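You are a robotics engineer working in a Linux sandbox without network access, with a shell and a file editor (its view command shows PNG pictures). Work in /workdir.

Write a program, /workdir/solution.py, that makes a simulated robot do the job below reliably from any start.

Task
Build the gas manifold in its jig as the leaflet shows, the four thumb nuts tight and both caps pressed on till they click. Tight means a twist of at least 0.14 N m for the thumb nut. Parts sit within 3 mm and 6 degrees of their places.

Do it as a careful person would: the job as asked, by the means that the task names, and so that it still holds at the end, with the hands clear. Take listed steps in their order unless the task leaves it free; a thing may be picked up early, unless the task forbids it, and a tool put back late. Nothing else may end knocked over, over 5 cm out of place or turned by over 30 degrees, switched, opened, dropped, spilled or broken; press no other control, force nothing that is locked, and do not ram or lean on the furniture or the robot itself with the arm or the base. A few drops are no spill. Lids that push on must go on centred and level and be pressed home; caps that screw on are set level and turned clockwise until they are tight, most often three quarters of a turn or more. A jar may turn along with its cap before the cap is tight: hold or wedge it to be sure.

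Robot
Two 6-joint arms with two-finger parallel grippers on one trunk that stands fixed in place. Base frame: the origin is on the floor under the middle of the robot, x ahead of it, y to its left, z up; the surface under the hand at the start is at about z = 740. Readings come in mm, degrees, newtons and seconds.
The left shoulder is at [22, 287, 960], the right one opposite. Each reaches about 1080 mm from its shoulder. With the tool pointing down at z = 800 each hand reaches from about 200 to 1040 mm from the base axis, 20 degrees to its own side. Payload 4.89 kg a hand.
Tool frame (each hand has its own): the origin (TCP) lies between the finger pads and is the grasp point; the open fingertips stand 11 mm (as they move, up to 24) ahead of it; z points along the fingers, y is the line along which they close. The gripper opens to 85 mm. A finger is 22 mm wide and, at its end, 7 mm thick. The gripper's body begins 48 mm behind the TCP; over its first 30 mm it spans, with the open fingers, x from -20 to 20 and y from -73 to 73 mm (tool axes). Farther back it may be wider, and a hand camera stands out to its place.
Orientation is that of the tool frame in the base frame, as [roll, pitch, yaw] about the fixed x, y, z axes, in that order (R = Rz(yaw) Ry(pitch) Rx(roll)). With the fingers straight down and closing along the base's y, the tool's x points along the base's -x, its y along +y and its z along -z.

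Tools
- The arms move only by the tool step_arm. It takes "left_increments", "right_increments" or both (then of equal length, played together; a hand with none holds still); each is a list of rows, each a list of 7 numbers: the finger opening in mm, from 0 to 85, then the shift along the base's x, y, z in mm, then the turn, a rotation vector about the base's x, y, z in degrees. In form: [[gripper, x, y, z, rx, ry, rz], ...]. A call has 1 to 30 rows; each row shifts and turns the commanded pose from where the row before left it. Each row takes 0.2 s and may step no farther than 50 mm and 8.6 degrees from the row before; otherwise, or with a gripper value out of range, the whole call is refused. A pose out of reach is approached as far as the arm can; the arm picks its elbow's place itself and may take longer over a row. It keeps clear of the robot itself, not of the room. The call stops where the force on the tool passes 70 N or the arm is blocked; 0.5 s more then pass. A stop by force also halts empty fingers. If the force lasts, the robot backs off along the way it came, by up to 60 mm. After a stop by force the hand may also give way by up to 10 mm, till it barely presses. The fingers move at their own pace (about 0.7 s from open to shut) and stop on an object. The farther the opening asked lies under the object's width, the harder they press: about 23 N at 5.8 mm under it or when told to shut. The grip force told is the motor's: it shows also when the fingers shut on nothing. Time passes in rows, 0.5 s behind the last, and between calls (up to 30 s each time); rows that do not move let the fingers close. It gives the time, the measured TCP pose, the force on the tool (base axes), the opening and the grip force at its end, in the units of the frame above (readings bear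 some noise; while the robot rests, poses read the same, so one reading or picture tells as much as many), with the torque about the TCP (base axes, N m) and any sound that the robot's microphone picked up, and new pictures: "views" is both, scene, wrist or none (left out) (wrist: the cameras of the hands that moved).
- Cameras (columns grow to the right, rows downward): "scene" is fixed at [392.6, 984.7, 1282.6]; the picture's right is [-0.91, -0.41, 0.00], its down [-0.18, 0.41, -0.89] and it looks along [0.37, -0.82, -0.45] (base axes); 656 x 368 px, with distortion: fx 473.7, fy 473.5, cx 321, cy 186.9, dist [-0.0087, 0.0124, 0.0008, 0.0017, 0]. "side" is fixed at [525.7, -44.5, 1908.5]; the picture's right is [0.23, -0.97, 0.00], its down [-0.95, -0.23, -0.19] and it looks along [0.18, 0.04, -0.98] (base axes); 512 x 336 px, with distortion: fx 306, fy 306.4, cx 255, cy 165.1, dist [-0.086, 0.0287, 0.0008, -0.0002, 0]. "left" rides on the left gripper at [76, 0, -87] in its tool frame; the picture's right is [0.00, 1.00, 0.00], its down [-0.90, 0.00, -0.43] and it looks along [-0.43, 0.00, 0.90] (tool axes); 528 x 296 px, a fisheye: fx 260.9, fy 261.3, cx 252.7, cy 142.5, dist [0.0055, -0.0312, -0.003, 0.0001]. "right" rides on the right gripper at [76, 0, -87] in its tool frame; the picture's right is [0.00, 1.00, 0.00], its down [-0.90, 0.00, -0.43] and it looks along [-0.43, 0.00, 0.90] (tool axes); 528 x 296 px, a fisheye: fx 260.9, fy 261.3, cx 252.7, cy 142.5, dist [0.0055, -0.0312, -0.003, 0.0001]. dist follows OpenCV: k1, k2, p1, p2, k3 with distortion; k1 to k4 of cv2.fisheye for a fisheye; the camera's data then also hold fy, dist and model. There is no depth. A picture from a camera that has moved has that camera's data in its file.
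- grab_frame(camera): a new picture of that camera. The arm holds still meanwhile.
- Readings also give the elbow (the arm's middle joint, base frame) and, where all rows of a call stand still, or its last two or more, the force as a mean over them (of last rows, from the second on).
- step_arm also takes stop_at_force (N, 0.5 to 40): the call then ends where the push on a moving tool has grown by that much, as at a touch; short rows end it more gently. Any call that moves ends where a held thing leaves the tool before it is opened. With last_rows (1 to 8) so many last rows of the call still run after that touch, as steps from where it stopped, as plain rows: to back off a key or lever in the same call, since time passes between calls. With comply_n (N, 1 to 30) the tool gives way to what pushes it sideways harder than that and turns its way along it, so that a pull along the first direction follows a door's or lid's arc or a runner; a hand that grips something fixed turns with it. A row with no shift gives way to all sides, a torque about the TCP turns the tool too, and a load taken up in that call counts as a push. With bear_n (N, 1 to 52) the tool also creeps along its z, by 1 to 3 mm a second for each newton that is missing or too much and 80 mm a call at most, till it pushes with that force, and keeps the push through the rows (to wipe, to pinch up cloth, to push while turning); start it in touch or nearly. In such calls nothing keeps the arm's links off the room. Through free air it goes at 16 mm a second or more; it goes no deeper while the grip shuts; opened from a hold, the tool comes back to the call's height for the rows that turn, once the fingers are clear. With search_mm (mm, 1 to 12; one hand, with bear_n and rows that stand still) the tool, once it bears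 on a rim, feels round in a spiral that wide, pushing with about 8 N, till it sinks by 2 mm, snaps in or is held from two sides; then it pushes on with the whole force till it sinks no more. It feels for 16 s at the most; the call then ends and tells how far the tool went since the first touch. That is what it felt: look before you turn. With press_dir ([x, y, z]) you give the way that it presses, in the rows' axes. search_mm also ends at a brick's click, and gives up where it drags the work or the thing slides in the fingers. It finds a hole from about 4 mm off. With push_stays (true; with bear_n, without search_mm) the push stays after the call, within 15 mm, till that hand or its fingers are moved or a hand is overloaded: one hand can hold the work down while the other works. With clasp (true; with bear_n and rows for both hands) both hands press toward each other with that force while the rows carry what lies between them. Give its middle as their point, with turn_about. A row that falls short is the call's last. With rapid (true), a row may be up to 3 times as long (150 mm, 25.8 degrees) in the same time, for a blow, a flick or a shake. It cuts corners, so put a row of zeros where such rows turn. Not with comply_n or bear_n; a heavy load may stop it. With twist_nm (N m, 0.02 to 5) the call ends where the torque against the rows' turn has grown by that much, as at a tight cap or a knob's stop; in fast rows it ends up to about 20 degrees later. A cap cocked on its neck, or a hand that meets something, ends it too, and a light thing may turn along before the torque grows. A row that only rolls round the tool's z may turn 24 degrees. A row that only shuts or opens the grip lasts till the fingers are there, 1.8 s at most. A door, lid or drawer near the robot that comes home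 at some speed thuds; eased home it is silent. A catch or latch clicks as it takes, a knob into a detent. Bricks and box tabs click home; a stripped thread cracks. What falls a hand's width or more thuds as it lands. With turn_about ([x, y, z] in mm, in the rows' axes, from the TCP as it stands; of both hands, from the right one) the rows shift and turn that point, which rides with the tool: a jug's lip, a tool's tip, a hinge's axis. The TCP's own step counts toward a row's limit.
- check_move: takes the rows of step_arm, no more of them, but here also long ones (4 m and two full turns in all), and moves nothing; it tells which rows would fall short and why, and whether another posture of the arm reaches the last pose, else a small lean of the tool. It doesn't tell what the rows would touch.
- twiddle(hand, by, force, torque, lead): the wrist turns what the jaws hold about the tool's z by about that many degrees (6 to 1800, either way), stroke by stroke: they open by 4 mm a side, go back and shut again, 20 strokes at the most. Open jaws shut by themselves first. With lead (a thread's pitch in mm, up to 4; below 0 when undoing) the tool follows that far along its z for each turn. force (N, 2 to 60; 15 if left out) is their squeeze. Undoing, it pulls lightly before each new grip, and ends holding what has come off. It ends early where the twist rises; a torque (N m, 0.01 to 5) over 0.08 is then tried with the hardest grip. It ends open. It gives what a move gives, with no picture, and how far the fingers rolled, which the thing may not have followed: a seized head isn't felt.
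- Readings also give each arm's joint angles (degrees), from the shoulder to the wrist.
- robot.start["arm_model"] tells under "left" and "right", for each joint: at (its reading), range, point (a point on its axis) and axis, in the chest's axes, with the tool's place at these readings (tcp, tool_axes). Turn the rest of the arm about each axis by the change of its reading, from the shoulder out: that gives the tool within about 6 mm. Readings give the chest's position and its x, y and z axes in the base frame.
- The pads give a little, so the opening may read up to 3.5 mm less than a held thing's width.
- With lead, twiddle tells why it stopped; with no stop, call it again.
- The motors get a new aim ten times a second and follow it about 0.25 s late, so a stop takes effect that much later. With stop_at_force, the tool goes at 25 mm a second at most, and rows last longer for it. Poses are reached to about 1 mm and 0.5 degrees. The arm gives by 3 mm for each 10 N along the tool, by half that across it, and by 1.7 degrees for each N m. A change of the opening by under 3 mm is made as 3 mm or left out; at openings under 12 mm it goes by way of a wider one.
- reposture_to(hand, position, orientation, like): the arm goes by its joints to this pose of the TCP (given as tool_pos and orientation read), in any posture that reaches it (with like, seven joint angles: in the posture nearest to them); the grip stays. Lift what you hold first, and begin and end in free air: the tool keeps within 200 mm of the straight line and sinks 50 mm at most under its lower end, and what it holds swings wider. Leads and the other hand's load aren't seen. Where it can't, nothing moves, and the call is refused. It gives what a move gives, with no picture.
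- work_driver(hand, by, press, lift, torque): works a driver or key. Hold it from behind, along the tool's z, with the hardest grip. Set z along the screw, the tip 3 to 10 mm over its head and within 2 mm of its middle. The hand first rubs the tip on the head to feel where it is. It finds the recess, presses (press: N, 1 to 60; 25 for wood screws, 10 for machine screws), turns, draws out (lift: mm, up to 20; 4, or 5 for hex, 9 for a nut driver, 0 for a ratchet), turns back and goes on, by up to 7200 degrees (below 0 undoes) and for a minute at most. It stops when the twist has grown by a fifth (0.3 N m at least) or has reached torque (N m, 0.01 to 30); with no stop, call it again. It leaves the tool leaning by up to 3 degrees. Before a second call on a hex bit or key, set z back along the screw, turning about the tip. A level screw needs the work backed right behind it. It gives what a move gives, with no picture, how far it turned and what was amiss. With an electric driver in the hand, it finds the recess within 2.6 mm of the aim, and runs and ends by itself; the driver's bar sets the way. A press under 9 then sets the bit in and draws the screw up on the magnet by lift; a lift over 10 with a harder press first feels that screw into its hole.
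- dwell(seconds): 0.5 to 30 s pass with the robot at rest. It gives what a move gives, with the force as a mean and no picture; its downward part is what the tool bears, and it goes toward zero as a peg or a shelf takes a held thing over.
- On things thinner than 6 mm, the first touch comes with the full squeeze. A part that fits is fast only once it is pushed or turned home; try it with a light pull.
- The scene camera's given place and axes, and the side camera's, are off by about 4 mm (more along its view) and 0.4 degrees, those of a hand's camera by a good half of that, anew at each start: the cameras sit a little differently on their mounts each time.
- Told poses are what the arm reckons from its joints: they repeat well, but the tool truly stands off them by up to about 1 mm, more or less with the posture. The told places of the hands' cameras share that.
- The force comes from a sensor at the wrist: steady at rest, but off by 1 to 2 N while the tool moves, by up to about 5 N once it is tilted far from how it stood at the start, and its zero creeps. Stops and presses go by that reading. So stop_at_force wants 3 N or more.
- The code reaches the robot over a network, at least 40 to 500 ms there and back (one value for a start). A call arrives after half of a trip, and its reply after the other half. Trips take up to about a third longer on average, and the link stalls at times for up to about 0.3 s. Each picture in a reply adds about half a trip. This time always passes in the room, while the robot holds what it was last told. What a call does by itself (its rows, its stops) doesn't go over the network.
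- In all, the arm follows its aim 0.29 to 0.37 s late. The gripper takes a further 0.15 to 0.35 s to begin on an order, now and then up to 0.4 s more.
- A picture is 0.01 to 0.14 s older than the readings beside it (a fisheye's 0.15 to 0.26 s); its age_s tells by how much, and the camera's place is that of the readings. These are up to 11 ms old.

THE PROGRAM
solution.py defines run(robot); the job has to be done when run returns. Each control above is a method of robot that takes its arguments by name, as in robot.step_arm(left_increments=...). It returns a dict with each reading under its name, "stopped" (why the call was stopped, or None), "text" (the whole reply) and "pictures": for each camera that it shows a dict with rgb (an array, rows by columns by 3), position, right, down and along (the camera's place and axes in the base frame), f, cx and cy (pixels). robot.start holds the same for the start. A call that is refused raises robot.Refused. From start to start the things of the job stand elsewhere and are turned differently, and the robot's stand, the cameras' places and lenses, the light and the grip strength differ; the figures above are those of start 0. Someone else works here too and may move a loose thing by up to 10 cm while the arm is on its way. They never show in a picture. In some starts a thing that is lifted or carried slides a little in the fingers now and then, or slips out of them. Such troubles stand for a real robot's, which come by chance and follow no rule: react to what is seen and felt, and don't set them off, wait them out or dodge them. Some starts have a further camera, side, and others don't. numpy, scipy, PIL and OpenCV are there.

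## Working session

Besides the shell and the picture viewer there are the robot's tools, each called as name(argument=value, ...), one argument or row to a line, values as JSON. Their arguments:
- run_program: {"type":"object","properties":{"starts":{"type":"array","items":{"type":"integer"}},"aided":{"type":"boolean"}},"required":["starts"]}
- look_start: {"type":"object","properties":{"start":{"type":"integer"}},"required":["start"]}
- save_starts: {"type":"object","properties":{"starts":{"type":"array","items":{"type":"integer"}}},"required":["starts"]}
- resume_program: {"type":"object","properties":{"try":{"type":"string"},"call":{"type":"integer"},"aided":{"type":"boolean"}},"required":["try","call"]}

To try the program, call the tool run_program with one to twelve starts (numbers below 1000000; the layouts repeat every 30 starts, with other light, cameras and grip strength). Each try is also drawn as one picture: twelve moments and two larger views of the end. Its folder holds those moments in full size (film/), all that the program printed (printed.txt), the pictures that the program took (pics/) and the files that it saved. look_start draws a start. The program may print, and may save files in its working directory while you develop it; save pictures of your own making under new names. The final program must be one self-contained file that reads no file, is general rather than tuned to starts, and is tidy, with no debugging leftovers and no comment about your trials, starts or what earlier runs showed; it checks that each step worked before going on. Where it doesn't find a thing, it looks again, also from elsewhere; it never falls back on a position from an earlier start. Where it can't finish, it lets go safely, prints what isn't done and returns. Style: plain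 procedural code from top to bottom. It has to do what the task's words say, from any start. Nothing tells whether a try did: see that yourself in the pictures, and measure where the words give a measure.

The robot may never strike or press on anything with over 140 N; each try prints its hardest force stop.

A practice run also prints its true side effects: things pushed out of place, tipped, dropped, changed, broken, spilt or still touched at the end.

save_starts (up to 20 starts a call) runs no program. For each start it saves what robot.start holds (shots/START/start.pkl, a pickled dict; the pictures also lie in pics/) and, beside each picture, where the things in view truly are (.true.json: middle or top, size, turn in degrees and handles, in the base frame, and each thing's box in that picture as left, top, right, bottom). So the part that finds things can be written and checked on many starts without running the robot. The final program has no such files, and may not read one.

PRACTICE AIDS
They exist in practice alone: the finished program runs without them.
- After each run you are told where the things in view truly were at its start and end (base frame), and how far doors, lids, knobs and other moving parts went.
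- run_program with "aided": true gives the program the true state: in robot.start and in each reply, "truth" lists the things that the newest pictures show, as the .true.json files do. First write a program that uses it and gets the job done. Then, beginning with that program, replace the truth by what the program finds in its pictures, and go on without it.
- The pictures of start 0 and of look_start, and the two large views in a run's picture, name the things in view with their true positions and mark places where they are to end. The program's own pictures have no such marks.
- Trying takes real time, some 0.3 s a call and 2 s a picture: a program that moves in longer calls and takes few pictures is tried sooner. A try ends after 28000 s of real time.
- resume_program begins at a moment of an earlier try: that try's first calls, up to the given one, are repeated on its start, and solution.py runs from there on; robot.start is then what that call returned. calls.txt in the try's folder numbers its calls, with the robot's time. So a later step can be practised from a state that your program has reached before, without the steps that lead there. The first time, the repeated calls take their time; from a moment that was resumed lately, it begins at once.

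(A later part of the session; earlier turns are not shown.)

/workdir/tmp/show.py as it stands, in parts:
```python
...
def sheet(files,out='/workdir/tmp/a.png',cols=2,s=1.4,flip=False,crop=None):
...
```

```bash
cd /workdir; cat tmp/fitdev.py; echo -----; cat tmp/fitjig.py; echo -----; cat tmp/fitparts.py; echo ----; cat tmp/show.py; cat tmp/lay.py; python tmp/lay.py | head -80
```

```text
import sys; sys.path.insert(0,'/workdir/src')
import a_geom as G
from a_geom import *
import pickle
from scipy.optimize import least_squares
np.set_printoptions(precision=2,suppress=True,linewidth=170)
corr=np.load('/workdir/tmp/corr0.npy')
def V(n,run='005_start0',corr=corr):
    d=pickle.load(open(f'/workdir/runs/{run}/{n}.pkl','rb')); p=d['pic']; L=d['last']
    h=0 if abs(np.linalg.norm(np.array(L['left_tool_pos'])-p['position'])-115.5)<3 else 1
    C=np.array([p['right'],p['down'],p['along']]).T; u,_,v=np.linalg.svd(C)
    T=pose(p['position'],u@v)@pose(corr[h][:3],turn(corr[h][3:]))
    H=HANDS[h]
    tool=pose(L[H+'_tool_pos'],Rotation.from_euler('xyz',L[H+'_orientation'],degrees=True).as_matrix())
    return dict(pose=T,bend=np.r_[p['dist'][::-1],1],focal=np.array([p['f'],p['fy']]),centre=np.array([p['cx'],p['cy']]),rgb=p['rgb'],img=cv2.GaussianBlur(p['rgb'].astype(np.float32),(0,0),.6),tool=tool,opening=L[H+'_opening'])
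def tip(g): return np.interp(g,[0,10,20,30,40,60,85],[23.7,24,24.1,23.3,22.1,18.7,10.5])
def fingers(g):
    t=tip(g)+1
    return shape([extrude([(s*g/2,t),(s*(g/2+10),t),(s*(g/2+60),t-60),(s*(g/2+60),t-100),(s*g/2,t-100)],0,-13,13) for s in(-1,1)])
def measure(v,body,T,reach,block=()):
    idx=visible_edges(body,T,v['pose'][:3,3],block)
    P=apply(T,body['points'][idx]); uv=project(v,P); t=unit(project(v,P+.1*body['along'][idx]@T[:3,:3].T)-uv); n=np.c_[-t[:,1],t[:,0]]
    ok=(uv[:,0]>20)&(uv[:,0]<508)&(uv[:,1]>5)&(uv[:,1]<290)
    idx,uv,t,n=idx[ok],uv[ok],t[ok],n[ok]
    if not len(idx): return idx,uv,n,np.zeros(0),uv
    s=np.arange(-reach-1,reach+1.01,.5)
    prof=sum(pick_pixels(v['img'],uv[:,None]+s[None,:,None]*n[:,None]+k*t[:,None]) for k in(-1,0,1))/3
    g=np.linalg.norm(prof[:,2:]-prof[:,:-2],axis=2); s=s[1:-1]
    peak=(g[:,1:-1]>=g[:,2:])&(g[:,1:-1]>g[:,:-2])
    sc=peak*np.minimum(g[:,1:-1],40+.1*g[:,1:-1])*np.exp(-.5*(s[1:-1]/reach*1.3)**2); k=sc.argmax(1)+1; i=np.arange(len(k))
    a,b,c=g[i,k-1],g[i,k],g[i,k+1]; off=s[k]+.25*(a-c)/np.minimum(a-2*b+c,-1e-6)
    w=np.clip((b-6)/20,0,1)*(sc.max(1)>0)
    return idx,uv+np.clip(off,-reach,reach)[:,None]*n,n,w,uv
def draw(v,body,T,s=3,crop=None,block=(),pad=15):
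    idx=visible_edges(body,T,v['pose'][:3,3],block); uv=project(v,apply(T,body['points'][idx]))
    im=cv2.resize(v['rgb'][:,:,::-1].copy(),None,fx=s,fy=s,interpolation=cv2.INTER_CUBIC)
    for u in uv: cv2.circle(im,tuple(np.round((u+.5)*s-.5).astype(int)),1,(0,0,255),-1)
    lo=np.maximum(uv.min(0)-pad,0).astype(int)*s; hi=(uv.max(0)+pad).astype(int)*s
    return im[lo[1]:hi[1],lo[0]:hi[0]][::-1,::-1]
def fitdims(make,dims,views,poses,which,free,sig=1.5,slack=.25,reaches=(4,3,2,1.5,1.2,1.2),tool=False):
    "which[i]: pose index of view i; free: dofs of the poses; each view has own small shift"
    keys=list(dims); d0=np.array([dims[k] for k in keys],float); counts=[]
    def rec(l): counts.append(max(1,int(round(l/1.5)))); return counts[-1]
    G.samples_along=rec; make(dims)
    def mk(d):
        it=iter(counts); G.samples_along=lambda l:next(it); return make(dict(zip(keys,d)))
    d=d0.copy(); q=np.zeros((len(poses),6)); sh=np.zeros((len(views),3)); nd=len(d)
    def Ts(q,sh): return [shifted(pose(poses[w][:3,3]+q[w,:3],turn(q[w,3:])@poses[w][:3,:3]),sh[i]) for i,w in enumerate(which)]
    for reach in reaches:
        body=mk(d); T=Ts(q,sh); G.samples_along=lambda l:1
        M=[measure(v,body,t,reach,[] if tool else [(fingers(v['opening']),v['tool'])]) for v,t in zip(views,T)]
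        dP=np.array([(mk(d+.01*e)['points']-body['points'])/.01 for e in np.eye(nd)]).reshape(nd,-1,3)
        def un(x):
            qq=np.zeros_like(q); qq[:,free]=x[nd:nd+len(poses)*len(free)].reshape(len(poses),-1); return x[:nd],qq,x[nd+len(poses)*len(free):].reshape(-1,3)
        def res(x):
            dd,qq,ss=un(x); P=body['points']+np.tensordot(dd-d,dP,1)
            r=[((project(v,apply(t,P[m[0]]))-m[1])*m[2]).sum(1)*m[3] for v,t,m in zip(views,Ts(qq,ss),M)]
            return np.concatenate(r+[(dd-d0)/sig*.5,np.repeat(ss.ravel()/slack*.3,10)])
        s=least_squares(res,np.r_[d,q[:,free].ravel(),sh.ravel()],loss='cauchy',f_scale=.25*reach); d,q,sh=un(s.x)
    print('med',np.median(abs(s.fun)),'n',len(s.fun)); print({k:round(float(x),2) for k,x in zip(keys,d)}); print('shift',sh.ravel())
    for t in Ts(q,sh*0)[:1]: print(t[:3,3],turn_vector(t[:3,:3]))
    b=mk(d); G.samples_along=lambda l:1
    return b,Ts(q,sh)
-----
from fitdev import *
from show import sheet
def jig(d):
    H=d['H']; S=[box((-d['px'],d['px']),(-d['py'],d['py']),(0,H))]; x0=d['x0']
    for k in range(4):
        y=d['y0']-k*d['pitch']; a,b,w,h,c,e=d['a'],d['b'],d['w'],H+d['h'],d['c'],d['e']
        for s in(-1,1):
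            S.append(extrude([(y+s*b,H),(y+s*(b+w),H),(y+s*(b+w),h),(y+s*(b+c),h),(y+s*b,h-e)],0,x0-a-w,x0+a+w))
            S.append(extrude([(x0+s*a,H),(x0+s*(a+w),H),(x0+s*(a+w),h),(x0+s*(a+c),h),(x0+s*a,h-e)],1,y-b,y+b))
    for y in(d['r1'],d['r2']):
        S.append(box((x0-d['rx'],x0+d['rx']),(y-d['ry'],y+d['ry']),(H,d['rz'])))
        for s in(-1,1): S.append(extrude([(x0+s*d['ri'],d['rz']),(x0+s*d['rx'],d['rz']),(x0+s*d['rx'],d['rt']),(x0+s*(d['ri']+d['rc']),d['rt']),(x0+s*d['ri'],d['rt']-d['re'])],1,y-d['ry'],y+d['ry']))
    S.append(extrude([(d['s0'],H),(d['s1'],H),(d['s1'],d['st']),(d['s0']+d['sc'],d['st']),(d['s0'],d['st']-d['se'])],0,x0-d['sx'],x0+d['sx']))
    return shape(S,[(i*d['hx'],j*d['hy'],d['hz'],d['hr'],1) for i in(-1,1) for j in(-1,1)])
d=dict(H=12,px=65,py=208,x0=0,y0=124.5,pitch=75,a=27.5,b=12.5,w=6,h=7.5,c=2,e=4,r1=172,r2=-148,rx=30,ry=11,rz=33.5,ri=23,rt=47,rc=3,re=5,s0=193.5,s1=204,st=63,sc=5,se=10,sx=10,hx=57,hy=200,hz=13,hr=4)
names=['calL%d'%y for y in(-100,0,100,150)]+['calLt90_30','calLt0_30','calLt-90_30','jig-90_0','jig0_0','jig0_40','jig90_40','calR0','calR50','calR-100','calRt90_30']
views=[V(n) for n in names]+[V('snap%03d'%i,'004_start0') for i in(9,10)]
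b,T=fitdims(jig,d,views,[yawed(.25,(805.2,100.1,740))],[0]*len(views),[0,1,5],reaches=(3,2,1.5,1.2,1.2))
sheet([draw(views[i],b,T[i],2) for i in(8,10,16)],'a.png',2,.9)
-----
from fitdev import *
from show import sheet
ims=[]
def valve(d):
    a,b,h,c=d['a'],d['b'],d['h'],d['c']
    def oc(a,b,z,c): return [(a-c,-b,z),(a,-b+c,z),(a,b-c,z),(a-c,b,z),(c-a,b,z),(-a,b-c,z),(-a,c-b,z),(c-a,-b,z)]
    S=[solid(oc(a,b,0,c),oc(a,b,h-c,c)),solid(oc(a,b,h-c,c),oc(a-c,b-c,h,c*.4))]
    z=d['z']
    S+=[rod(0,(0,z),-a,-d['l1'],d['r1']),rod(0,(0,z),-d['l1'],-d['l2'],d['r2']),rod(0,(0,z),a,d['l3'],d['r3']),rod(0,(0,z),d['l3'],d['l4'],d['r4'])]
    S+=[rod(2,(0,0),h,d['sh']-1.5,d['sr']),rod(2,(0,0),d['sh']-1.5,d['sh'],d['sr'],d['sr2']),rod(2,(-d['p'],0),h,d['ph']-2,d['pr']),rod(2,(-d['p'],0),d['ph']-2,d['ph'],d['pr'],d['pr2']),rod(2,(d['p'],0),h,d['th'],d['tr'])]
    return shape(S,[(0,0,d['sh'],d['br'],1)])
d=dict(a=27,b=12,h=26,c=1.5,z=17,l1=36,r1=7.5,l2=58,r2=3.75,l3=34,r3=6.8,l4=43,r4=5,sh=36,sr=3.2,sr2=2.4,p=19.5,ph=36,pr=2.3,pr2=1.2,th=40,tr=2.4,br=1.7)
vs=[V(n) for n in['valve59_0','valve-31_0','valve-31_45','valve-121_0','valve-121_35']]
b,T=fitdims(valve,d,vs,[yawed(-121,(702.4,373.3,740.5))],[0]*5,[0,1,5]); ims+=[draw(vs[i],b,T[i]) for i in(1,2)]
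def saddle(d):
    w,o,t,h,k,f=d['w'],d['o'],d['t'],d['h'],d['k'],d['f']; S=[]
    for s in(-1,1):
        S+=[box((s*(o-t),s*o),(-w,w),(0,k)),extrude([(s*o,k),(s*f,h),(s*(f-.4*t),h-t),(s*(o-t),k-.4*t)],1,-w,w),box((s*o,s*d['e']),(-w,w),(0,t)),rod(2,(s*d['p'],0),0,t,d['r'])]
    S.append(box((-f,f),(-w,w),(h-t,h)))
    return shape(S,[(s*d['p'],0,t,d['hr'],1) for s in(-1,1)])
d=dict(w=9,o=11.2,t=2,h=23,k=18,f=6,e=14,p=19.5,r=8.2,hr=3.2)
vs=[V(n) for n in['saddle-38_0','saddle-38_45','saddle52_0','saddle52_48']]
b,T=fitdims(saddle,d,vs,[yawed(-38,(690,65,740.5))],[0]*4,[0,1,5]); ims+=[draw(vs[i],b,T[i],4) for i in(2,3)]
def nut(d): return shape([rod(2,(0,0),0,d['l'],d['r']),rod(2,(0,0),d['l'],35,d['R'])])
vs=[V(n) for n in['nut77_0','nut-13_0','nut-13_48']]
R=turn([0,0,77])@turn([0,77,0])
b,T=fitdims(nut,dict(l=25,r=5.5,R=11),vs,[pose(np.array([661.5,-45,749.5])-17.5*R[:,2],R)],[0]*3,[0,1,2,3,4,5],reaches=(6,4,3,2,1.5,1.2)); print(T[0][:3,2]); ims+=[draw(vs[i],b,T[i],4) for i in(1,2)]
def tray(d):
    S=[box((-d['px'],d['px']),(-d['py'],d['py']),(0,d['H']))]; r=[(i*d['hx'],j*d['hy'],d['H']+.5,4.3,1) for i in(-1,1) for j in(-1,1)]
    for k in range(4):
        y=d['y0']+(k-1.5)*d['pitch']; S+=[rod(2,(d['x'],y),d['H'],d['z0'],d['r0']),rod(2,(d['x'],y),d['z0'],d['z1'],d['r1']),rod(2,(d['x2'],y),d['H'],d['z2'],d['r2'])]; r.append((d['x'],y,d['z1'],d['ri'],1))
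    return shape(S,r)
vs=[V(n) for n in['tray0_0','tray0_45','tray90_45','calR-50','calR0','calRt90_30']]+[V('snap015','004_start0')]
b,T=fitdims(tray,dict(px=49,py=84,H=8,hx=41,hy=76,y0=0,pitch=40,x=-27,z0=22,z1=26,r0=5,r1=7,x2=23,z2=16,r2=1.9,ri=3.8),vs,[yawed(0,(841.2,-224.4,740.2))],[0]*7,[0,1,5]); ims+=[draw(vs[i],b,T[i],2,pad=0) for i in(0,)]
def pipe(d):
    z,r=d['z'],d['r']; b=d['b']; y=d['yi']
    S=[rod(1,(0,z),y+b,d['ye']-9,r),rod(1,(0,z),d['ye']-9,d['ye'],d['re']),rod(2,(0,y),z+b,d['z0'],r),rod(2,(0,y),d['z0'],d['z1']-2,d['ri']),rod(2,(0,y),d['z1']-2,d['z1'],d['ri'],d['ri2'])]
    ring=lambda a:[(u,y+b-(b+v)*np.sin(a),z+b-(b+v)*np.cos(a)) for u,v in circle((0,0),r)]
    S+=[solid(ring(a),ring(a+np.pi/6)) for a in np.arange(3)*np.pi/6]
    S+=[box((-d['fx'],d['fx']),(s*d['fy']-d['fw'],s*d['fy']+d['fw']),(0,d['ft'])) for s in(-1,1)]
    S+=[rod(2,(0,d['yt']),z+r-1,d['t0'],d['tr0']),rod(2,(0,d['yt']),d['t0'],d['t1'],d['tr'])]
    return shape(S,[(0,y,d['z1'],d['rb'],1)])
d=dict(z=14.5,r=8,b=14,yi=-196.5,ye=181,re=8.4,z0=47,z1=67,ri=9.5,ri2=8.5,fx=22,fy=160,fw=8,ft=2,yt=144.5,t0=28,tr0=6.6,t1=42,tr=4.2,rb=5.8)
vs=[V(n) for n in['pipeA','pipeB','pipeC','pipeD','pipeE','calL100','calR-100']]+[V('snap%03d'%i,'004_start0') for i in(10,11,12)]
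b,T=fitdims(pipe,d,vs,[yawed(-1,(915,147,740.5))],[0]*10,[0,1,5],slack=.5); ims+=[draw(vs[i],b,T[i],2,pad=3) for i in(3,2)]
def cap(d): return shape([rod(2,(0,0),0,d['h']-1,d['r']),rod(2,(0,0),d['h']-1,d['h'],d['r'],d['r']-1)])
vs=[V(n) for n in['cap','calL-100','calL150','calL-150']]+[V('snap014','004_start0')]
fitdims(cap,dict(h=18,r=13.5),vs,[yawed(0,(686,171,740.5))],[0]*5,[0,1])
vs=[V(n) for n in['valve-31_0','valve-121_0','valve-121_35','valve59_0','jig0_0']]
fitdims(cap,dict(h=17,r=7.5),vs,[yawed(0,(777,341,740.5))],[0]*5,[0,1])
sheet(ims,'a.png',3,.8)
----
import sys,pickle,cv2,numpy as np
def load(f):
    if f.endswith('.pkl'): return pickle.load(open(f,'rb'))['pic']['rgb'][:,:,::-1]
    return cv2.imread(f)
def sheet(files,out='/workdir/tmp/a.png',cols=2,s=1.4,flip=False,crop=None):
    ims=[]
    for f in files:
        im=load(f) if isinstance(f,str) else f
        if crop: im=im[crop[1]:crop[3],crop[0]:crop[2]]
        if flip: im=im[::-1,::-1]
        ims.append(cv2.resize(np.ascontiguousarray(im),None,fx=s,fy=s,interpolation=cv2.INTER_CUBIC))
    H=max(i.shape[0] for i in ims);W=max(i.shape[1] for i in ims)
    ims=[cv2.copyMakeBorder(i,0,H-i.shape[0],0,W-i.shape[1],cv2.BORDER_CONSTANT) for i in ims]
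    while len(ims)%cols: ims.append(ims[0]*0)
    cv2.imwrite(out,np.vstack([np.hstack(ims[i:i+cols]) for i in range(0,len(ims),cols)]))
import json,glob
def truth(i):
    out={}
    for f in glob.glob(f'/workdir/shots/{i}/pics/*.true.json'):
        for t in json.load(open(f))['things']:
            out[(t['name'],tuple(t['centre']))]=t
    return [out[k] for k in sorted(out)]
if __name__=='__main__':
  for i in range(31):
    T=truth(i)
    print(i,' '.join(f"{t['name'].split()[-1][:3] if 'cap' not in t['name'] else t['name'][:3]}({t['centre'][0]:.0f},{t['centre'][1]:.0f},{t['centre'][2]:.0f}|{t['yaw']:.0f}{'/'+str(t['tilt']) if t['tilt'] not in (0,77) else ''})" for t in T))
  print({(t['name'],tuple(t['size'])) for i in range(40) for t in truth(i)})
0 inl(686,171,749|4) pip(915,134,773|-91) sad(683,-322,752|62) sad(690,65,752|52) sad(930,-370,752|107) sad(948,-194,752|95) sea(814,-285,764|-90) sea(814,-245,764|-90) val(707,381,760|149) val(834,422,760|-132) val(889,575,760|101) val(890,501,760|97) nut(661,-45,749|167) nut(967,-264,749|38) nut(1019,-24,749|-29) nut(1024,-151,749|-48)
1 inl(922,510,749|108) pip(971,183,773|103) sad(705,-140,752|144) sad(712,-216,752|-106) sad(833,-411,752|136) sad(1043,-227,752|-67) val(704,246,760|-64) val(761,39,760|-174) val(797,326,760|164) val(810,433,760|100) tes(868,515,748|156) nut(734,-312,749|136) nut(809,-252,749|-156/78) nut(988,-310,749|73) nut(1028,-87,749|-76/78)
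2 pip(911,26,773|-89) sad(661,-427,752|-62) sad(754,-469,752|7) sad(988,-444,752|-161) sad(1038,-256,752|63) sea(814,-385,764|-90) sea(814,-345,764|-90) sea(814,-305,764|-90) sea(814,-265,764|-90) val(688,151,760|-44) val(738,302,760|75) val(786,496,760|-155) val(926,291,760|-53) nut(654,-258,749|131) nut(702,-316,749|-140) nut(864,-470,749|-77)
3 inl(830,538,749|-173) pip(929,211,773|-87) sad(670,-337,752|-63) sad(671,-144,752|112) sad(740,-245,752|147) sad(750,-351,752|-64) val(653,126,760|-158) val(675,460,760|131) val(715,313,760|-14) val(778,447,760|177) tes(870,444,748|-166) nut(675,-56,749|55/78) nut(783,-435,749|-129) nut(973,-255,749|35) nut(1032,-227,749|10/78)
4 pip(930,99,773|-90) sad(659,-170,752|-179) sad(727,-255,752|-38) sad(904,-231,752|-3) sad(990,-76,752|-1) sea(814,-285,764|-90) sea(814,-245,764|-90) sea(814,-205,764|-90) sea(814,-165,764|-90) val(709,129,760|108) val(748,535,760|132) val(770,436,760|-100) val(781,380,760|92) nut(667,-270,749|86) nut(764,-348,749|-80) nut(937,-377,749|-102/78)
5 inl(693,457,749|8) pip(953,151,773|-88) sad(673,48,752|149) sad(690,-19,752|-93) sad(777,-302,752|148) sad(939,-280,752|-159) sea(814,-235,764|-90) val(675,326,760|123) val(760,531,760|-108) val(827,416,760|111) val(955,419,760|55) tes(952,503,748|-115) nut(708,-294,749|-173/78) nut(733,-115,749|124) nut(905,114,749|-121) nut(1019,-104,749|-67)
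6 pip(979,354,773|177) sad(673,-211,752|153) sad(694,-36,752|-159) sad(725,-279,752|-51) sad(809,-434,752|-92) sea(814,-335,764|-90) sea(814,-295,764|-90) sea(814,-255,764|-90) sea(814,-215,764|-90) val(672,148,760|143) val(705,433,760|-173) val(887,500,760|-15) val(948,176,760|83) nut(685,-118,749|54/78) nut(913,-416,749|-86) nut(926,8,749|30)
7 pip(923,73,773|-93) sad(676,-146,752|60) sad(687,-87,752|74) sad(957,-240,752|-132) sad(983,-390,752|-151) sea(814,-335,764|-90) sea(814,-295,764|-90) sea(814,-255,764|-90) sea(814,-215,764|-90) val(673,101,760|-49) val(679,244,760|16) val(756,566,760|-122) val(916,385,760|-23) nut(726,-216,749|-117) nut(868,-345,757|-175/78) nut(1028,-231,749|12)
8 inl(648,330,749|37) pip(945,90,773|-96) sad(680,-193,752|39) sad(684,164,752|119) sad(710,1,752|-177) sad(984,-255,752|44) sea(814,-285,764|-90) sea(814,-245,764|-90) val(722,333,760|-33) val(798,543,760|116) val(810,437,760|169) val(955,363,760|144) nut(661,-111,749|-160) nut(870,-422,749|58/78) nut(936,-159,749|84/78) nut(1008,-160,749|-82)
9 pip(912,170,773|-89) sad(681,7,752|116) sad(705,-113,752|75) sad(964,-178,752|-120) sad(978,-102,752|-87) sea(814,-235,764|-90) sea(814,-195,764|-90) sea(814,-155,764|-90) sea(814,-115,764|-90) val(682,316,760|-174) val(720,528,760|-167) val(793,441,760|-6) val(960,550,760|-132) nut(851,-158,757|101/78) nut(982,-17,749|-35/78) nut(1003,45,749|34)
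10 pip(1002,125,773|-86) sad(698,-343,752|-168) sad(714,-42,752|46) sad(758,-220,752|108) sad(858,-397,752|81) sea(864,-285,764|-90) sea(864,-245,764|-90) sea(864,-205,764|-90) sea(864,-165,764|-90) val(739,94,760|166) val(753,356,760|47) val(755,491,760|-145) val(953,542,760|-62) nut(755,-124,749|126) nut(1024,-210,749|-6/78) nut(1059,-132,749|179)
11 pip(936,68,773|-91) sad(664,-147,752|177) sad(700,-454,752|-36) sad(709,-315,752|-44) sad(967,-330,752|-123) sea(814,-385,764|-90) sea(814,-345,764|-90) sea(814,-305,764|-90) sea(814,-265,764|-90) val(660,170,760|-18) val(699,380,760|158) val(706,289,760|-95) val(841,260,760|-84) nut(683,-22,749|-157) nut(811,-228,757|-54/180) nut(893,-227,757|-59/180)
12 pip(930,132,773|-90) sad(649,-267,752|146) sad(658,118,752|-116) sad(683,-131,752|92) sad(738,-216,752|127) sea(814,-285,764|-90) sea(814,-245,764|-90) sea(814,-205,764|-90) sea(814,-165,764|-90) val(686,191,760|104) val(695,381,760|33) val(801,432,760|-112) val(907,502,760|88) nut(652,-95,749|-113) nut(689,17,749|137/78) nut(979,53,749|143)
13 pip(948,94,773|-91) sad(653,-27,752|141) sad(661,-216,752|149) sad(672,76,752|32) sad(694,-132,752|-108) sea(814,-285,764|-90) sea(814,-245,764|-90) sea(814,-205,764|-90) sea(814,-165,764|-90) val(677,200,760|20) val(721,452,760|-150) val(769,568,760|125) val(847,377,760|48) nut(750,-360,749|-105) nut(909,-204,757|2/180) nut(942,-145,749|-72)
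14 inl(956,422,749|156) pip(980,99,773|-90) sad(699,-253,752|-33) sad(708,-155,752|-23) sad(743,116,752|-107) sad(764,26,752|-4) val(727,238,760|-88) val(766,362,760|98) val(789,544,760|28) val(1024,388,760|26) tes(1039,255,748|-8) nut(705,50,749|171) nut(711,-20,749|-163) nut(775,-173,749|9) nut(1034,-93,749|71)
15 pip(942,88,773|94) sad(682,-354,752|29) sad(691,-48,752|148) sad(842,-484,752|100) sad(956,-233,752|-150) sea(814,-385,764|-90) sea(814,-345,764|-90) sea(814,-305,764|-90) sea(814,-265,764|-90) val(662,203,760|-48) val(813,293,760|75) val(865,450,760|13) val(966,410,760|143) nut(670,-248,749|102) nut(676,-172,749|-58/78) nut(850,-222,749|74)
16 inl(803,427,749|-19) pip(941,93,773|102) sad(677,34,752|163) sad(693,-105,752|-129) sad(737,-244,752|-138) sad(1001,-247,752|-140) sea(814,-285,764|-90) sea(814,-245,764|-90) val(645,514,760|-44) val(669,369,760|-70) val(726,551,760|0) val(937,390,760|-62) nut(659,106,749|-149/78) nut(691,-352,749|163/78) nut(810,-130,749|-105) nut(918,-161,749|-168)
17 pip(963,-60,773|-89) sad(654,85,752|-55) sad(673,-355,752|169) sad(772,-445,752|-108) sad(1024,-311,752|-169) sea(814,-385,764|-90) sea(814,-345,764|-90) sea(814,-305,764|-90) sea(814,-265,764|-90) val(699,193,760|-66/1) val(734,298,760|65) val(746,420,760|55) val(899,394,760|-142) nut(667,-189,749|161/78) nut(744,-399,749|-73) nut(882,-190,749|-135/78)
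18 pip(939,15,773|-91) sad(657,-325,752|132) sad(706,-264,752|-68) sad(883,-484,752|-116) sad(1002,-402,752|-73) sea(814,-385,764|-90) sea(814,-345,764|-90) sea(814,-305,764|-90) sea(814,-265,764|-90) val(676,66,760|56) val(730,325,760|-41) val(908,254,760|-81) val(912,441,760|88) nut(689,-465,749|-156) nut(693,-96,749|-155) nut(720,-197,751|108/90)
19 pip(967,10,773|98) sad(694,-339,752|1) sad(761,-122,752|81) sad(793,-388,752|-23) sad(976,-234,752|-71) sea(814,-285,764|-90) sea(814,-245,764|-90) sea(814,-205,764|-90) sea(814,-165,764|-90) val(671,117,760|-126) val(679,246,760|147) val(688,416,760|22) val(935,319,760|76) nut(631,-189,749|-170) nut(679,6,749|83) nut(726,-262,749|-153)
20 inl(779,622,749|13) pip(953,146,773|-95) sad(683,-97,752|-157) sad(691,-4,752|-170) sad(693,66,752|104) sad(796,-356,752|-33) val(672,211,760|-20) val(765,442,760|-129) val(929,395,760|100) val(1009,544,760|81) tes(854,415,748|-1) nut(703,-157,749|-120) nut(893,-26,757|-6/180) nut(919,-192,749|68) nut(977,-141,749|-70)
21 inl(910,319,749|89) pip(956,79,773|96) sad(668,-411,752|100) sad(691,-119,752|111) sad(945,-301,752|-57) sad(978,-237,752|-148) val(665,199,760|57) val(683,51,760|-162) val(774,337,760|-107) val(929,542,760|62) tes(851,282,748|71) nut(674,-300,749|-117) nut(726,-186,749|126) nut(728,-412,749|148/78) nut(737,-288,749|-179)
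22 inl(1003,479,749|-90) pip(930,49,773|-90) sad(671,-117,752|145) sad(693,-444,752|-43) sad(701,60,752|-136) sad(804,-176,752|-109) val(736,383,760|-61) val(843,500,760|-14) val(872,319,760|138) val(990,148,760|-5) tes(655,237,748|-35) nut(688,-366,749|-151) nut(723,-236,749|131/78) nut(947,-303,749|19) nut(951,-198,749|-94/78)
23 inl(796,332,749|47) pip(917,-19,773|-89) sad(664,-89,752|-137) sad(669,-177,752|-132) sad(670,-364,752|-44) sad(691,71,752|-83) val(649,366,760|-179) val(734,268,760|-85) val(851,388,760|83) val(963,469,760|117) tes(717,376,748|-104) nut(686,-275,749|-135) nut(769,-442,749|90) nut(942,-256,749|-84) nut(1005,-334,749|38)
24 inl(663,539,749|55) pip(941,156,773|-87) sad(672,-20,752|137) sad(702,65,752|17) sad(753,-364,752|-29) sad(956,-367,752|135) val(724,373,760|90) val(783,452,760|32) val(837,622,760|16) val(886,501,760|18) tes(658,233,748|-87) nut(707,-174,749|-121) nut(782,-110,753|-125/96) nut(937,-131,749|38/78) nut(1062,-89,749|-70/78)
25 pip(920,160,773|94) sad(688,-213,752|-108) sad(703,-145,752|-31) sad(762,-406,752|83) sad(848,-417,752|49) sea(814,-335,764|-90) sea(814,-295,764|-90) sea(814,-255,764|-90) sea(814,-215,764|-90) val(667,91,760|-141) val(773,412,760|-111) val(819,310,760|-124) val(950,444,760|26) nut(688,-61,749|92/78) nut(895,-57,749|56) nut(956,-169,749|161)
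26 inl(913,326,749|105) pip(995,-35,773|87) sad(703,-238,752|21) sad(726,-54,752|119) sad(910,-438,752|-176) sad(985,-284,752|-154) val(710,239,760|-82) val(727,415,760|-7) val(757,137,760|-41/1) val(969,491,760|64) tes(1003,232,748|96) nut(744,19,749|-110) nut(762,-425,749|-89) nut(766,-276,749|-170/78) nut(916,-317,757|33/78)
27 pip(938,91,773|-90) sad(698,-218,752|-22) sad(766,-385,752|-3) sad(953,-178,752|-171) sad(1056,-106,752|57) sea(814,-285,764|-90) sea(814,-245,764|-90) sea(814,-205,764|-90) sea(814,-165,764|-90) val(687,397,760|-73) val(725,549,760|112) val(841,414,760|162) val(1018,440,760|-85) nut(651,22,749|-165) nut(701,-361,749|-155) nut(912,-203,757|-125/180)
28 pip(941,212,773|-89) sad(722,-144,752|-41) sad(762,-310,752|155) sad(874,-266,752|-161) sad(1039,-122,752|134) sea(814,-185,764|-90) sea(814,-145,764|-90) sea(814,-105,764|-90) sea(814,-65,764|-90) val(679,336,760|177) val(698,474,760|136) val(777,637,760|129) val(1070,459,760|97) nut(652,-227,749|-122) nut(742,-50,749|109) nut(955,-18,749|-8)
29 pip(917,142,773|-92) sad(691,-132,752|-82) sad(734,-213,752|15) sad(879,-360,752|-34) sad(975,-209,752|-86) sea(814,-285,764|-90) sea(814,-245,764|-90) sea(814,-205,764|-90) sea(814,-165,764|-90) val(688,245,760|-106) val(704,440,760|-120) val(732,335,760|140) val(943,492,760|87) nut(717,-274,749|75) nut(949,-138,749|37) nut(1023,-269,749|-141/78)
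30 inl(686,171,749|4) pip(915,134,773|-91) sad(683,-322,752|62) sad(690,65,752|52) sad(930,-370,752|107) sad(948,-194,752|95) val(707,381,760|149) val(834,422,760|-132) val(889,575,760|101) val(890,501,760|97) tes(777,341,748|-119) nut(661,-45,749|167) nut(967,-264,749|38) nut(1019,-24,749|-29) nut(1024,-151,749|-48)
{('thumb nut', (22.0, 22.0, 35.0)), ('pipe saddle', (18.0, 53.0, 23.0)), ('manifold pipe', (387.0, 44.0, 67.0)), ('test point cap', (15.0, 15.0, 17.0)), ('inlet dust cap', (27.0, 27.0, 18.0)), ('stud valve', (24.0, 101.0, 40.0)), ('spigot seal', (14.0, 14.0, 4.0))}
```

resume_program(
  try="009_start0",
  call=100,
  aided=true,
)

```text
start 0: the program ran to its end; ended at 271 s after 73 calls; force stops 0; side effects: none; picture: runs/010_start0/film.png
truly, at the start (base frame, mm): manifold pipe middle [915.0, 134.0, 773.0], turned -91.0 degrees; stud valve middle [890.0, 501.0, 760.0], turned 97.0 degrees; pipe saddle middle [930.0, -370.0, 752.0], turned 107.0 degrees; stud valve middle [707.0, 381.0, 760.0], turned 149.0 degrees; pipe saddle middle [690.0, 65.0, 752.0], turned 52.0 degrees; stud valve middle [834.0, 422.0, 760.0], turned -132.0 degrees; spigot seal middle [814.0, -245.0, 764.0], turned -90.0 degrees; pipe saddle middle [948.0, -194.0, 752.0], turned 95.0 degrees; stud valve middle [889.0, 575.0, 760.0], turned 101.0 degrees; spigot seal middle [814.0, -285.0, 764.0], turned -90.0 degrees; pipe saddle middle [683.0, -322.0, 752.0], turned 62.0 degrees; thumb nut middle [1024.0, -151.0, 749.0], turned -48.0 degrees; thumb nut middle [1019.0, -24.0, 749.0], turned -29.0 degrees; thumb nut middle [661.0, -45.0, 749.0], turned 167.0 degrees; thumb nut middle [967.0, -264.0, 749.0], turned 38.0 degrees; inlet dust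 cap middle [686.0, 171.0, 749.0], turned 4.0 degrees
truly, at the end (base frame, mm): manifold pipe middle [806.0, 100.0, 807.0], turned -90.0 degrees; stud valve middle [798.0, 75.0, 772.0], turned -90.0 degrees; pipe saddle middle [911.0, -251.0, 752.0], turned -64.0 degrees; stud valve middle [797.0, 225.0, 772.0], turned -90.0 degrees; pipe saddle middle [805.0, 224.0, 790.0], turned 90.0 degrees; stud valve middle [797.0, 150.0, 772.0], turned -90.0 degrees; pipe saddle middle [805.0, 149.0, 790.0], turned 90.0 degrees; stud valve middle [797.0, 0.0, 772.0], turned -90.0 degrees; spigot seal middle [805.0, -1.0, 780.0], turned -91.0 degrees; pipe saddle middle [805.0, 74.0, 790.0], turned 89.0 degrees; thumb nut middle [1024.0, -151.0, 749.0], turned -48.0 degrees; thumb nut middle [1019.0, -24.0, 749.0], turned -29.0 degrees; thumb nut middle [661.0, -45.0, 749.0], turned 167.0 degrees; thumb nut middle [967.0, -264.0, 749.0], turned 38.0 degrees; inlet dust cap middle [686.0, 171.0, 749.0], turned 4.0 degrees; test point cap middle [777.0, 341.0, 748.0], turned -119.0 degrees
, 0.0] o 33.1 0.0  []
shut t 199.6 l [688.8, 64.4, 772.6] err [-1.1  0.2 -0.4] [-179.9, -0.2, 142.2] F [-0.2, -0.4, 0.5] T [0.07, 0.0, 0.01] o 18.0 22.4  []
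over t 205.0 l [803.0, 224.6, 830.2] err [-0.1  0.2  0.6] [180.0, -0.1, 179.9] F [-0.1, 0.1, 0.1] T [0.0, -0.01, -0.02] o 18.0 22.2  []
in t 207.5 l [802.9, 224.5, 822.9] err [-0.2  0.1  0. ] [180.0, -0.1, 179.9] F [-1.0, -0.1, 1.1] T [0.03, -0.13, -0.01] o 18.0 23.2 stopped in row 8 (left hand): the force  []
left to go 12.299999999999955
down t 217.9 r [930.9, -370.2, 773.5] err [ 0.1 -0.5  0.5] [179.7, 0.1, -163.1] F [0.1, 0.4, -0.1] T [-0.08, 0.01, 0.0] o 34.1 0.1  []
shut t 219.4 r [930.9, -370.2, 773.6] err [ 0.1 -0.5  0.6] [179.7, 0.1, -163.1] F [0.1, 0.6, 0.1] T [-0.07, 0.0, 0.0] o 18.0 22.5  []
over t 228.3 r [806.4, -0.8, 830.2] err [ 0.6 -0.7 -0.4] [179.9, 0.1, -170.7] F [0.0, 0.1, -0.4] T [-0.03, -0.01, 0.02] o 0.0 18.3  []
in t 230.9 r [806.2, -0.9, 823.1] err [ 0.4 -0.8  0. ] [179.9, 0.1, -170.7] F [0.0, 0.3, 0.7] T [-0.07, -0.03, 0.05] o 0.0 18.3 stopped in row 8 (right hand): the force []
left to go 11.5
down t 239.5 r [684.4, -321.8, 773.5] err [ 0.6 -0.1  0.5] [-180.0, -0.1, 152.2] F [0.2, 0.1, 0.2] T [-0.06, 0.02, 0.02] o 34.1 0.0  []
shut t 240.9 r [684.3, -321.8, 773.5] err [ 0.5 -0.1  0.5] [-180.0, -0.1, 152.2] F [-0.1, 0.6, 0.3] T [-0.11, 0.01, 0.02] o 18.0 23.0  []
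over t 247.2 r [807.4, 74.8, 830.2] err [ 1.  -0.1 -0.3] [-179.8, 0.3, 179.8] F [-0.3, 0.2, 0.0] T [-0.08, -0.05, 0.0] o 18.0 23.3  []
in t 249.7 r [806.6, 75.0, 823.6] err [0.2 0.1 0. ] [-179.9, 0.3, 179.7] F [-0.4, 0.5, 1.1] T [-0.05, -0.07, 0.01] o 18.0 23.0 stopped in row 9 (right hand): the force []
left to go 12.100000000000023
down t 257.7 r [944.6, -194.8, 772.1] err [ 0.2 -0.7 -0.3] [-179.7, 14.8, -174.9] F [-0.2, 0.4, 1.0] T [-0.12, 0.0, 0.01] o 34.3 0.0  []
shut t 259.3 r [944.6, -194.7, 772.2] err [ 0.2 -0.6 -0.2] [-179.8, 14.8, -174.9] F [-0.3, 0.5, 0.9] T [-0.13, -0.02, 0.0] o 18.0 22.6  []
over t 265.3 r [801.5, 149.6, 828.8] err [-0.1 -0.3 -0.4] [179.8, 15.2, -179.8] F [0.1, 0.6, 0.7] T [-0.15, 0.02, 0.0] o 18.0 23.1  []
in t 267.9 r [801.4, 149.8, 823.5] err [-0.2 -0.1  0. ] [179.8, 15.2, -179.7] F [-0.2, 0.4, 1.8] T [-0.18, 0.01, 0.03] o 18.0 23.5 stopped in row 9 (right hand): the force []
left to go 13.299999999999955
    pipe saddle [911.0, -251.0, 752.0] -64.0 180
    pipe saddle [805.0, 224.0, 790.0] 90.0 0
    pipe saddle [805.0, 149.0, 790.0] 90.0 0
    pipe saddle [805.0, 74.0, 790.0] 89.0 0
```

View /workdir/start0/pics/000_scene.png

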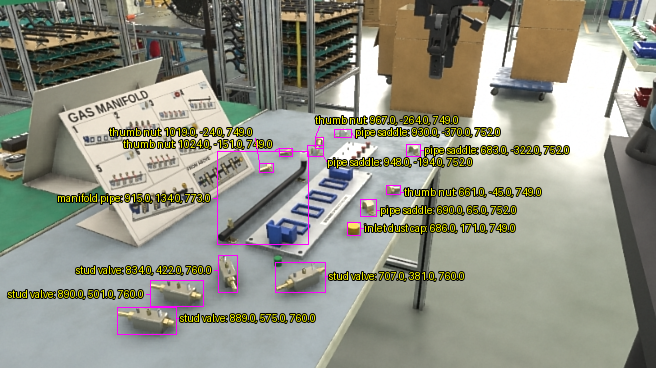

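```bash
cd /workdir; head -30 runs/010_start0/printed.txt | cut -c1-260; cd tmp; python -c "
from show import sheet
r='/workdir/runs/010_start0/'
sheet([r+n+'.pkl' for n in ['pipe_over','pipe_done','sad0_shut','sad0_over','sad0_in','sad0_done','sad1_in','sad1_done']],'a.png',2,1.5,True)"
```

```text
down t 176.4 l [912.4, 132.5, 769.8] err [-0.6 -0.5 -0.2] [-179.8, 0.1, -86.8] F [-0.1, -0.1, 0.2] T [0.01, -0.02, 0.0] o 36.0 0.0  []
shut t 178.0 l [912.4, 132.5, 769.8] err [-0.6 -0.5 -0.2] [-179.8, 0.1, -86.8] F [-0.2, -0.4, 0.2] T [0.07, -0.05, 0.01] o 16.8 23.3  []
lift t 180.0 l [912.8, 132.2, 855.7] err [-0.2 -0.8  0.7] [-179.8, 0.2, -86.8] F [-0.3, -0.1, -2.7] T [0.09, -0.04, -0.01] o 16.8 23.2  []
over t 183.2 l [803.7, 98.4, 823.7] err [-0.4  0.   0.4] [-179.8, 0.3, -89.7] F [-0.2, -0.3, -2.4] T [0.1, -0.03, 0.01] o 16.8 23.0  []
    manifold pipe [804.0, 101.0, 827.0] -90.0 0
in t 187.2 l [803.9, 98.1, 803.6] err [-0.2 -0.3  2.3] [-179.8, -0.3, -89.9] F [-0.8, -0.1, 3.0] T [-0.15, 0.01, -0.03] o 16.8 23.0  []
    manifold pipe [804.0, 100.0, 807.0] -90.0 0
    manifold pipe [804.0, 100.0, 807.0] -90.0 0
    spigot seal [804.0, 225.0, 780.0] -90.0 0
    spigot seal [804.0, 149.0, 780.0] -91.0 0
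    spigot seal [804.0, 75.0, 780.0] -91.0 0
    spigot seal [805.0, -1.0, 780.0] -91.0 0
down t 198.2 l [688.8, 64.4, 772.6] err [-1.1  0.2 -0.4] [-179.9, -0.2, 142.2] F [0.0, -0.4, 0.6] T [0.07, 0.0, 0.0] o 33.1 0.0  []
shut t 199.6 l [688.8, 64.4, 772.6] err [-1.1  0.2 -0.4] [-179.9, -0.2, 142.2] F [-0.2, -0.4, 0.5] T [0.07, 0.0, 0.01] o 18.0 22.4  []
over t 205.0 l [803.0, 224.6, 830.2] err [-0.1  0.2  0.6] [180.0, -0.1, 179.9] F [-0.1, 0.1, 0.1] T [0.0, -0.01, -0.02] o 18.0 22.2  []
in t 207.5 l [802.9, 224.5, 822.9] err [-0.2  0.1  0. ] [180.0, -0.1, 179.9] F [-1.0, -0.1, 1.1] T [0.03, -0.13, -0.01] o 18.0 23.2 stopped in row 8 (left hand): the force  []
left to go 12.299999999999955
down t 217.9 r [930.9, -370.2, 773.5] err [ 0.1 -0.5  0.5] [179.7, 0.1, -163.1] F [0.1, 0.4, -0.1] T [-0.08, 0.01, 0.0] o 34.1 0.1  []
shut t 219.4 r [930.9, -370.2, 773.6] err [ 0.1 -0.5  0.6] [179.7, 0.1, -163.1] F [0.1, 0.6, 0.1] T [-0.07, 0.0, 0.0] o 18.0 22.5  []
over t 228.3 r [806.4, -0.8, 830.2] err [ 0.6 -0.7 -0.4] [179.9, 0.1, -170.7] F [0.0, 0.1, -0.4] T [-0.03, -0.01, 0.02] o 0.0 18.3  []
in t 230.9 r [806.2, -0.9, 823.1] err [ 0.4 -0.8  0. ] [179.9, 0.1, -170.7] F [0.0, 0.3, 0.7] T [-0.07, -0.03, 0.05] o 0.0 18.3 stopped in row 8 (right hand): the force []
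left to go 11.5
down t 239.5 r [684.4, -321.8, 773.5] err [ 0.6 -0.1  0.5] [-180.0, -0.1, 152.2] F [0.2, 0.1, 0.2] T [-0.06, 0.02, 0.02] o 34.1 0.0  []
shut t 240.9 r [684.3, -321.8, 773.5] err [ 0.5 -0.1  0.5] [-180.0, -0.1, 152.2] F [-0.1, 0.6, 0.3] T [-0.11, 0.01, 0.02] o 18.0 23.0  []
over t 247.2 r [807.4, 74.8, 830.2] err [ 1.  -0.1 -0.3] [-179.8, 0.3, 179.8] F [-0.3, 0.2, 0.0] T [-0.08, -0.05, 0.0] o 18.0 23.3  []
in t 249.7 r [806.6, 75.0, 823.6] err [0.2 0.1 0. ] [-179.9, 0.3, 179.7] F [-0.4, 0.5, 1.1] T [-0.05, -0.07, 0.01] o 18.0 23.0 stopped in row 9 (right hand): the force []
left to go 12.100000000000023
down t 257.7 r [944.6, -194.8, 772.1] err [ 0.2 -0.7 -0.3] [-179.7, 14.8, -174.9] F [-0.2, 0.4, 1.0] T [-0.12, 0.0, 0.01] o 34.3 0.0  []
shut t 259.3 r [944.6, -194.7, 772.2] err [ 0.2 -0.6 -0.2] [-179.8, 14.8, -174.9] F [-0.3, 0.5, 0.9] T [-0.13, -0.02, 0.0] o 18.0 22.6  []
over t 265.3 r [801.5, 149.6, 828.8] err [-0.1 -0.3 -0.4] [179.8, 15.2, -179.8] F [0.1, 0.6, 0.7] T [-0.15, 0.02, 0.0] o 18.0 23.1  []
```

View /workdir/tmp/a.png

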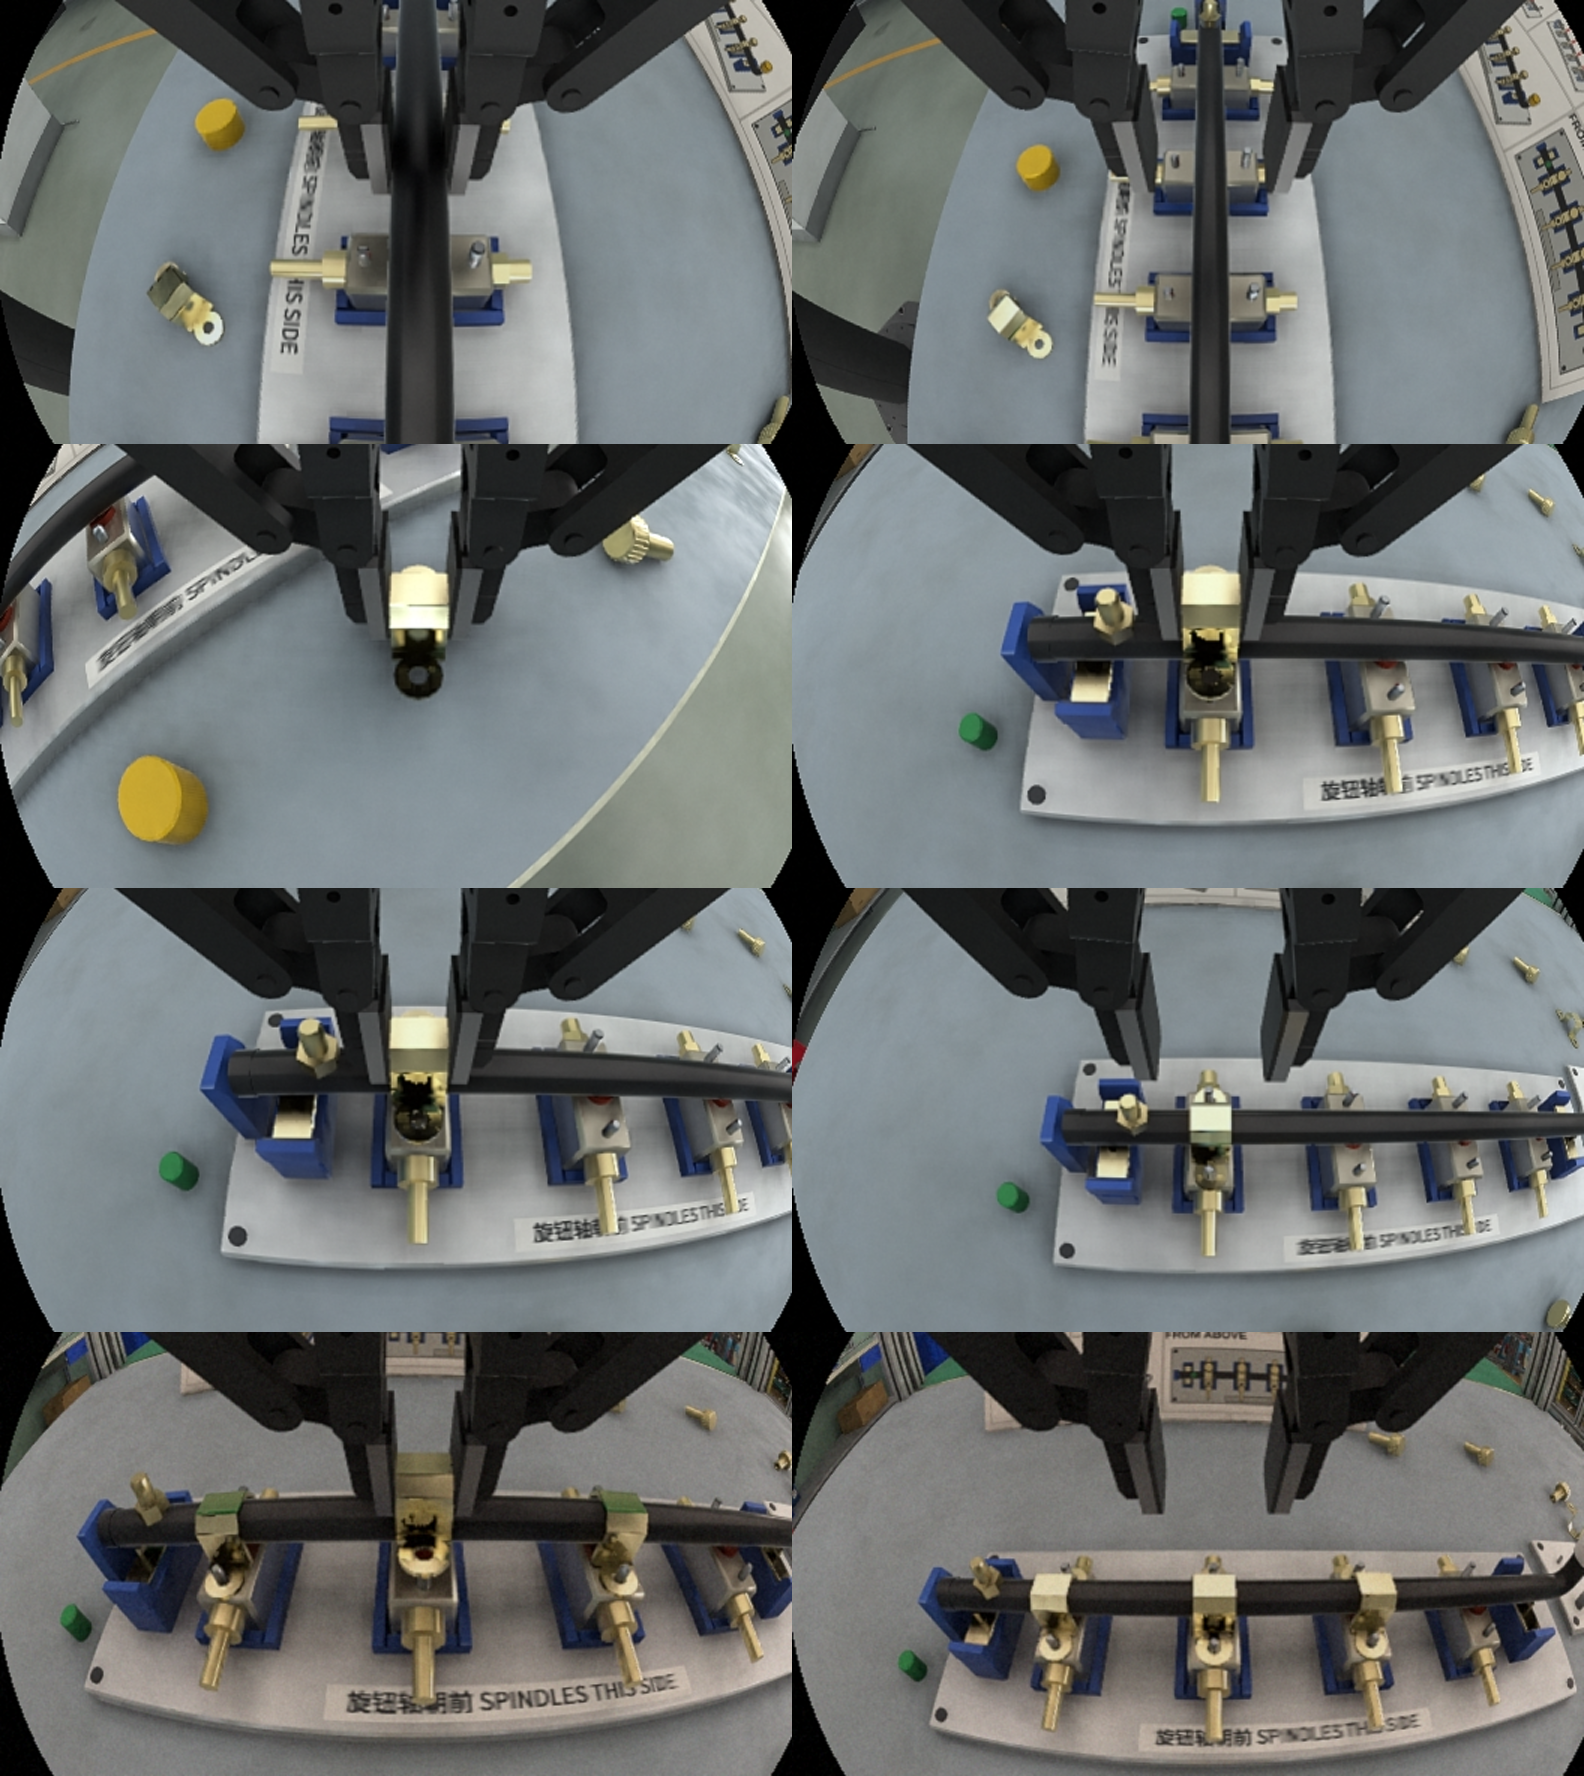

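```bash
cd /workdir; sed -n '118,140p' runs/010_start0/calls.txt | cut -c1-330; ls runs/010_start0; cd tmp; python -c "
from show import sheet
r='/workdir/runs/010_start0/'
sheet([r+n+'.pkl' for n in ['sad3_hover','sad3_shut','sad3_over','sad2_shut']],'a.png',2,1.4,True)"
```

```text
118 199.7 s grab_frame
119 201.6 s step_arm
120 203.6 s step_arm
121 205.0 s step_arm
122 205.1 s grab_frame
123 207.5 s step_arm
124 207.6 s grab_frame
125 209.1 s step_arm
126 210.3 s step_arm
127 210.4 s grab_frame
128 212.7 s step_arm
129 215.1 s step_arm
130 216.3 s step_arm
131 216.4 s grab_frame
132 217.9 s step_arm
133 219.4 s step_arm
134 219.6 s grab_frame
135 221.4 s step_arm
136 223.2 s step_arm
137 228.3 s step_arm
138 228.5 s grab_frame
139 230.9 s step_arm
140 231.0 s grab_frame
calls.txt
film
film.png
pics
pipe_done.pkl
pipe_in.pkl
pipe_over.pkl
printed.txt
sad0_done.pkl
sad0_hover.pkl
sad0_in.pkl
sad0_over.pkl
sad0_shut.pkl
sad1_done.pkl
sad1_hover.pkl
sad1_in.pkl
sad1_over.pkl
sad1_shut.pkl
sad2_done.pkl
sad2_hover.pkl
sad2_in.pkl
sad2_over.pkl
sad2_shut.pkl
sad3_done.pkl
sad3_hover.pkl
sad3_in.pkl
sad3_over.pkl
sad3_shut.pkl
solution.py
```

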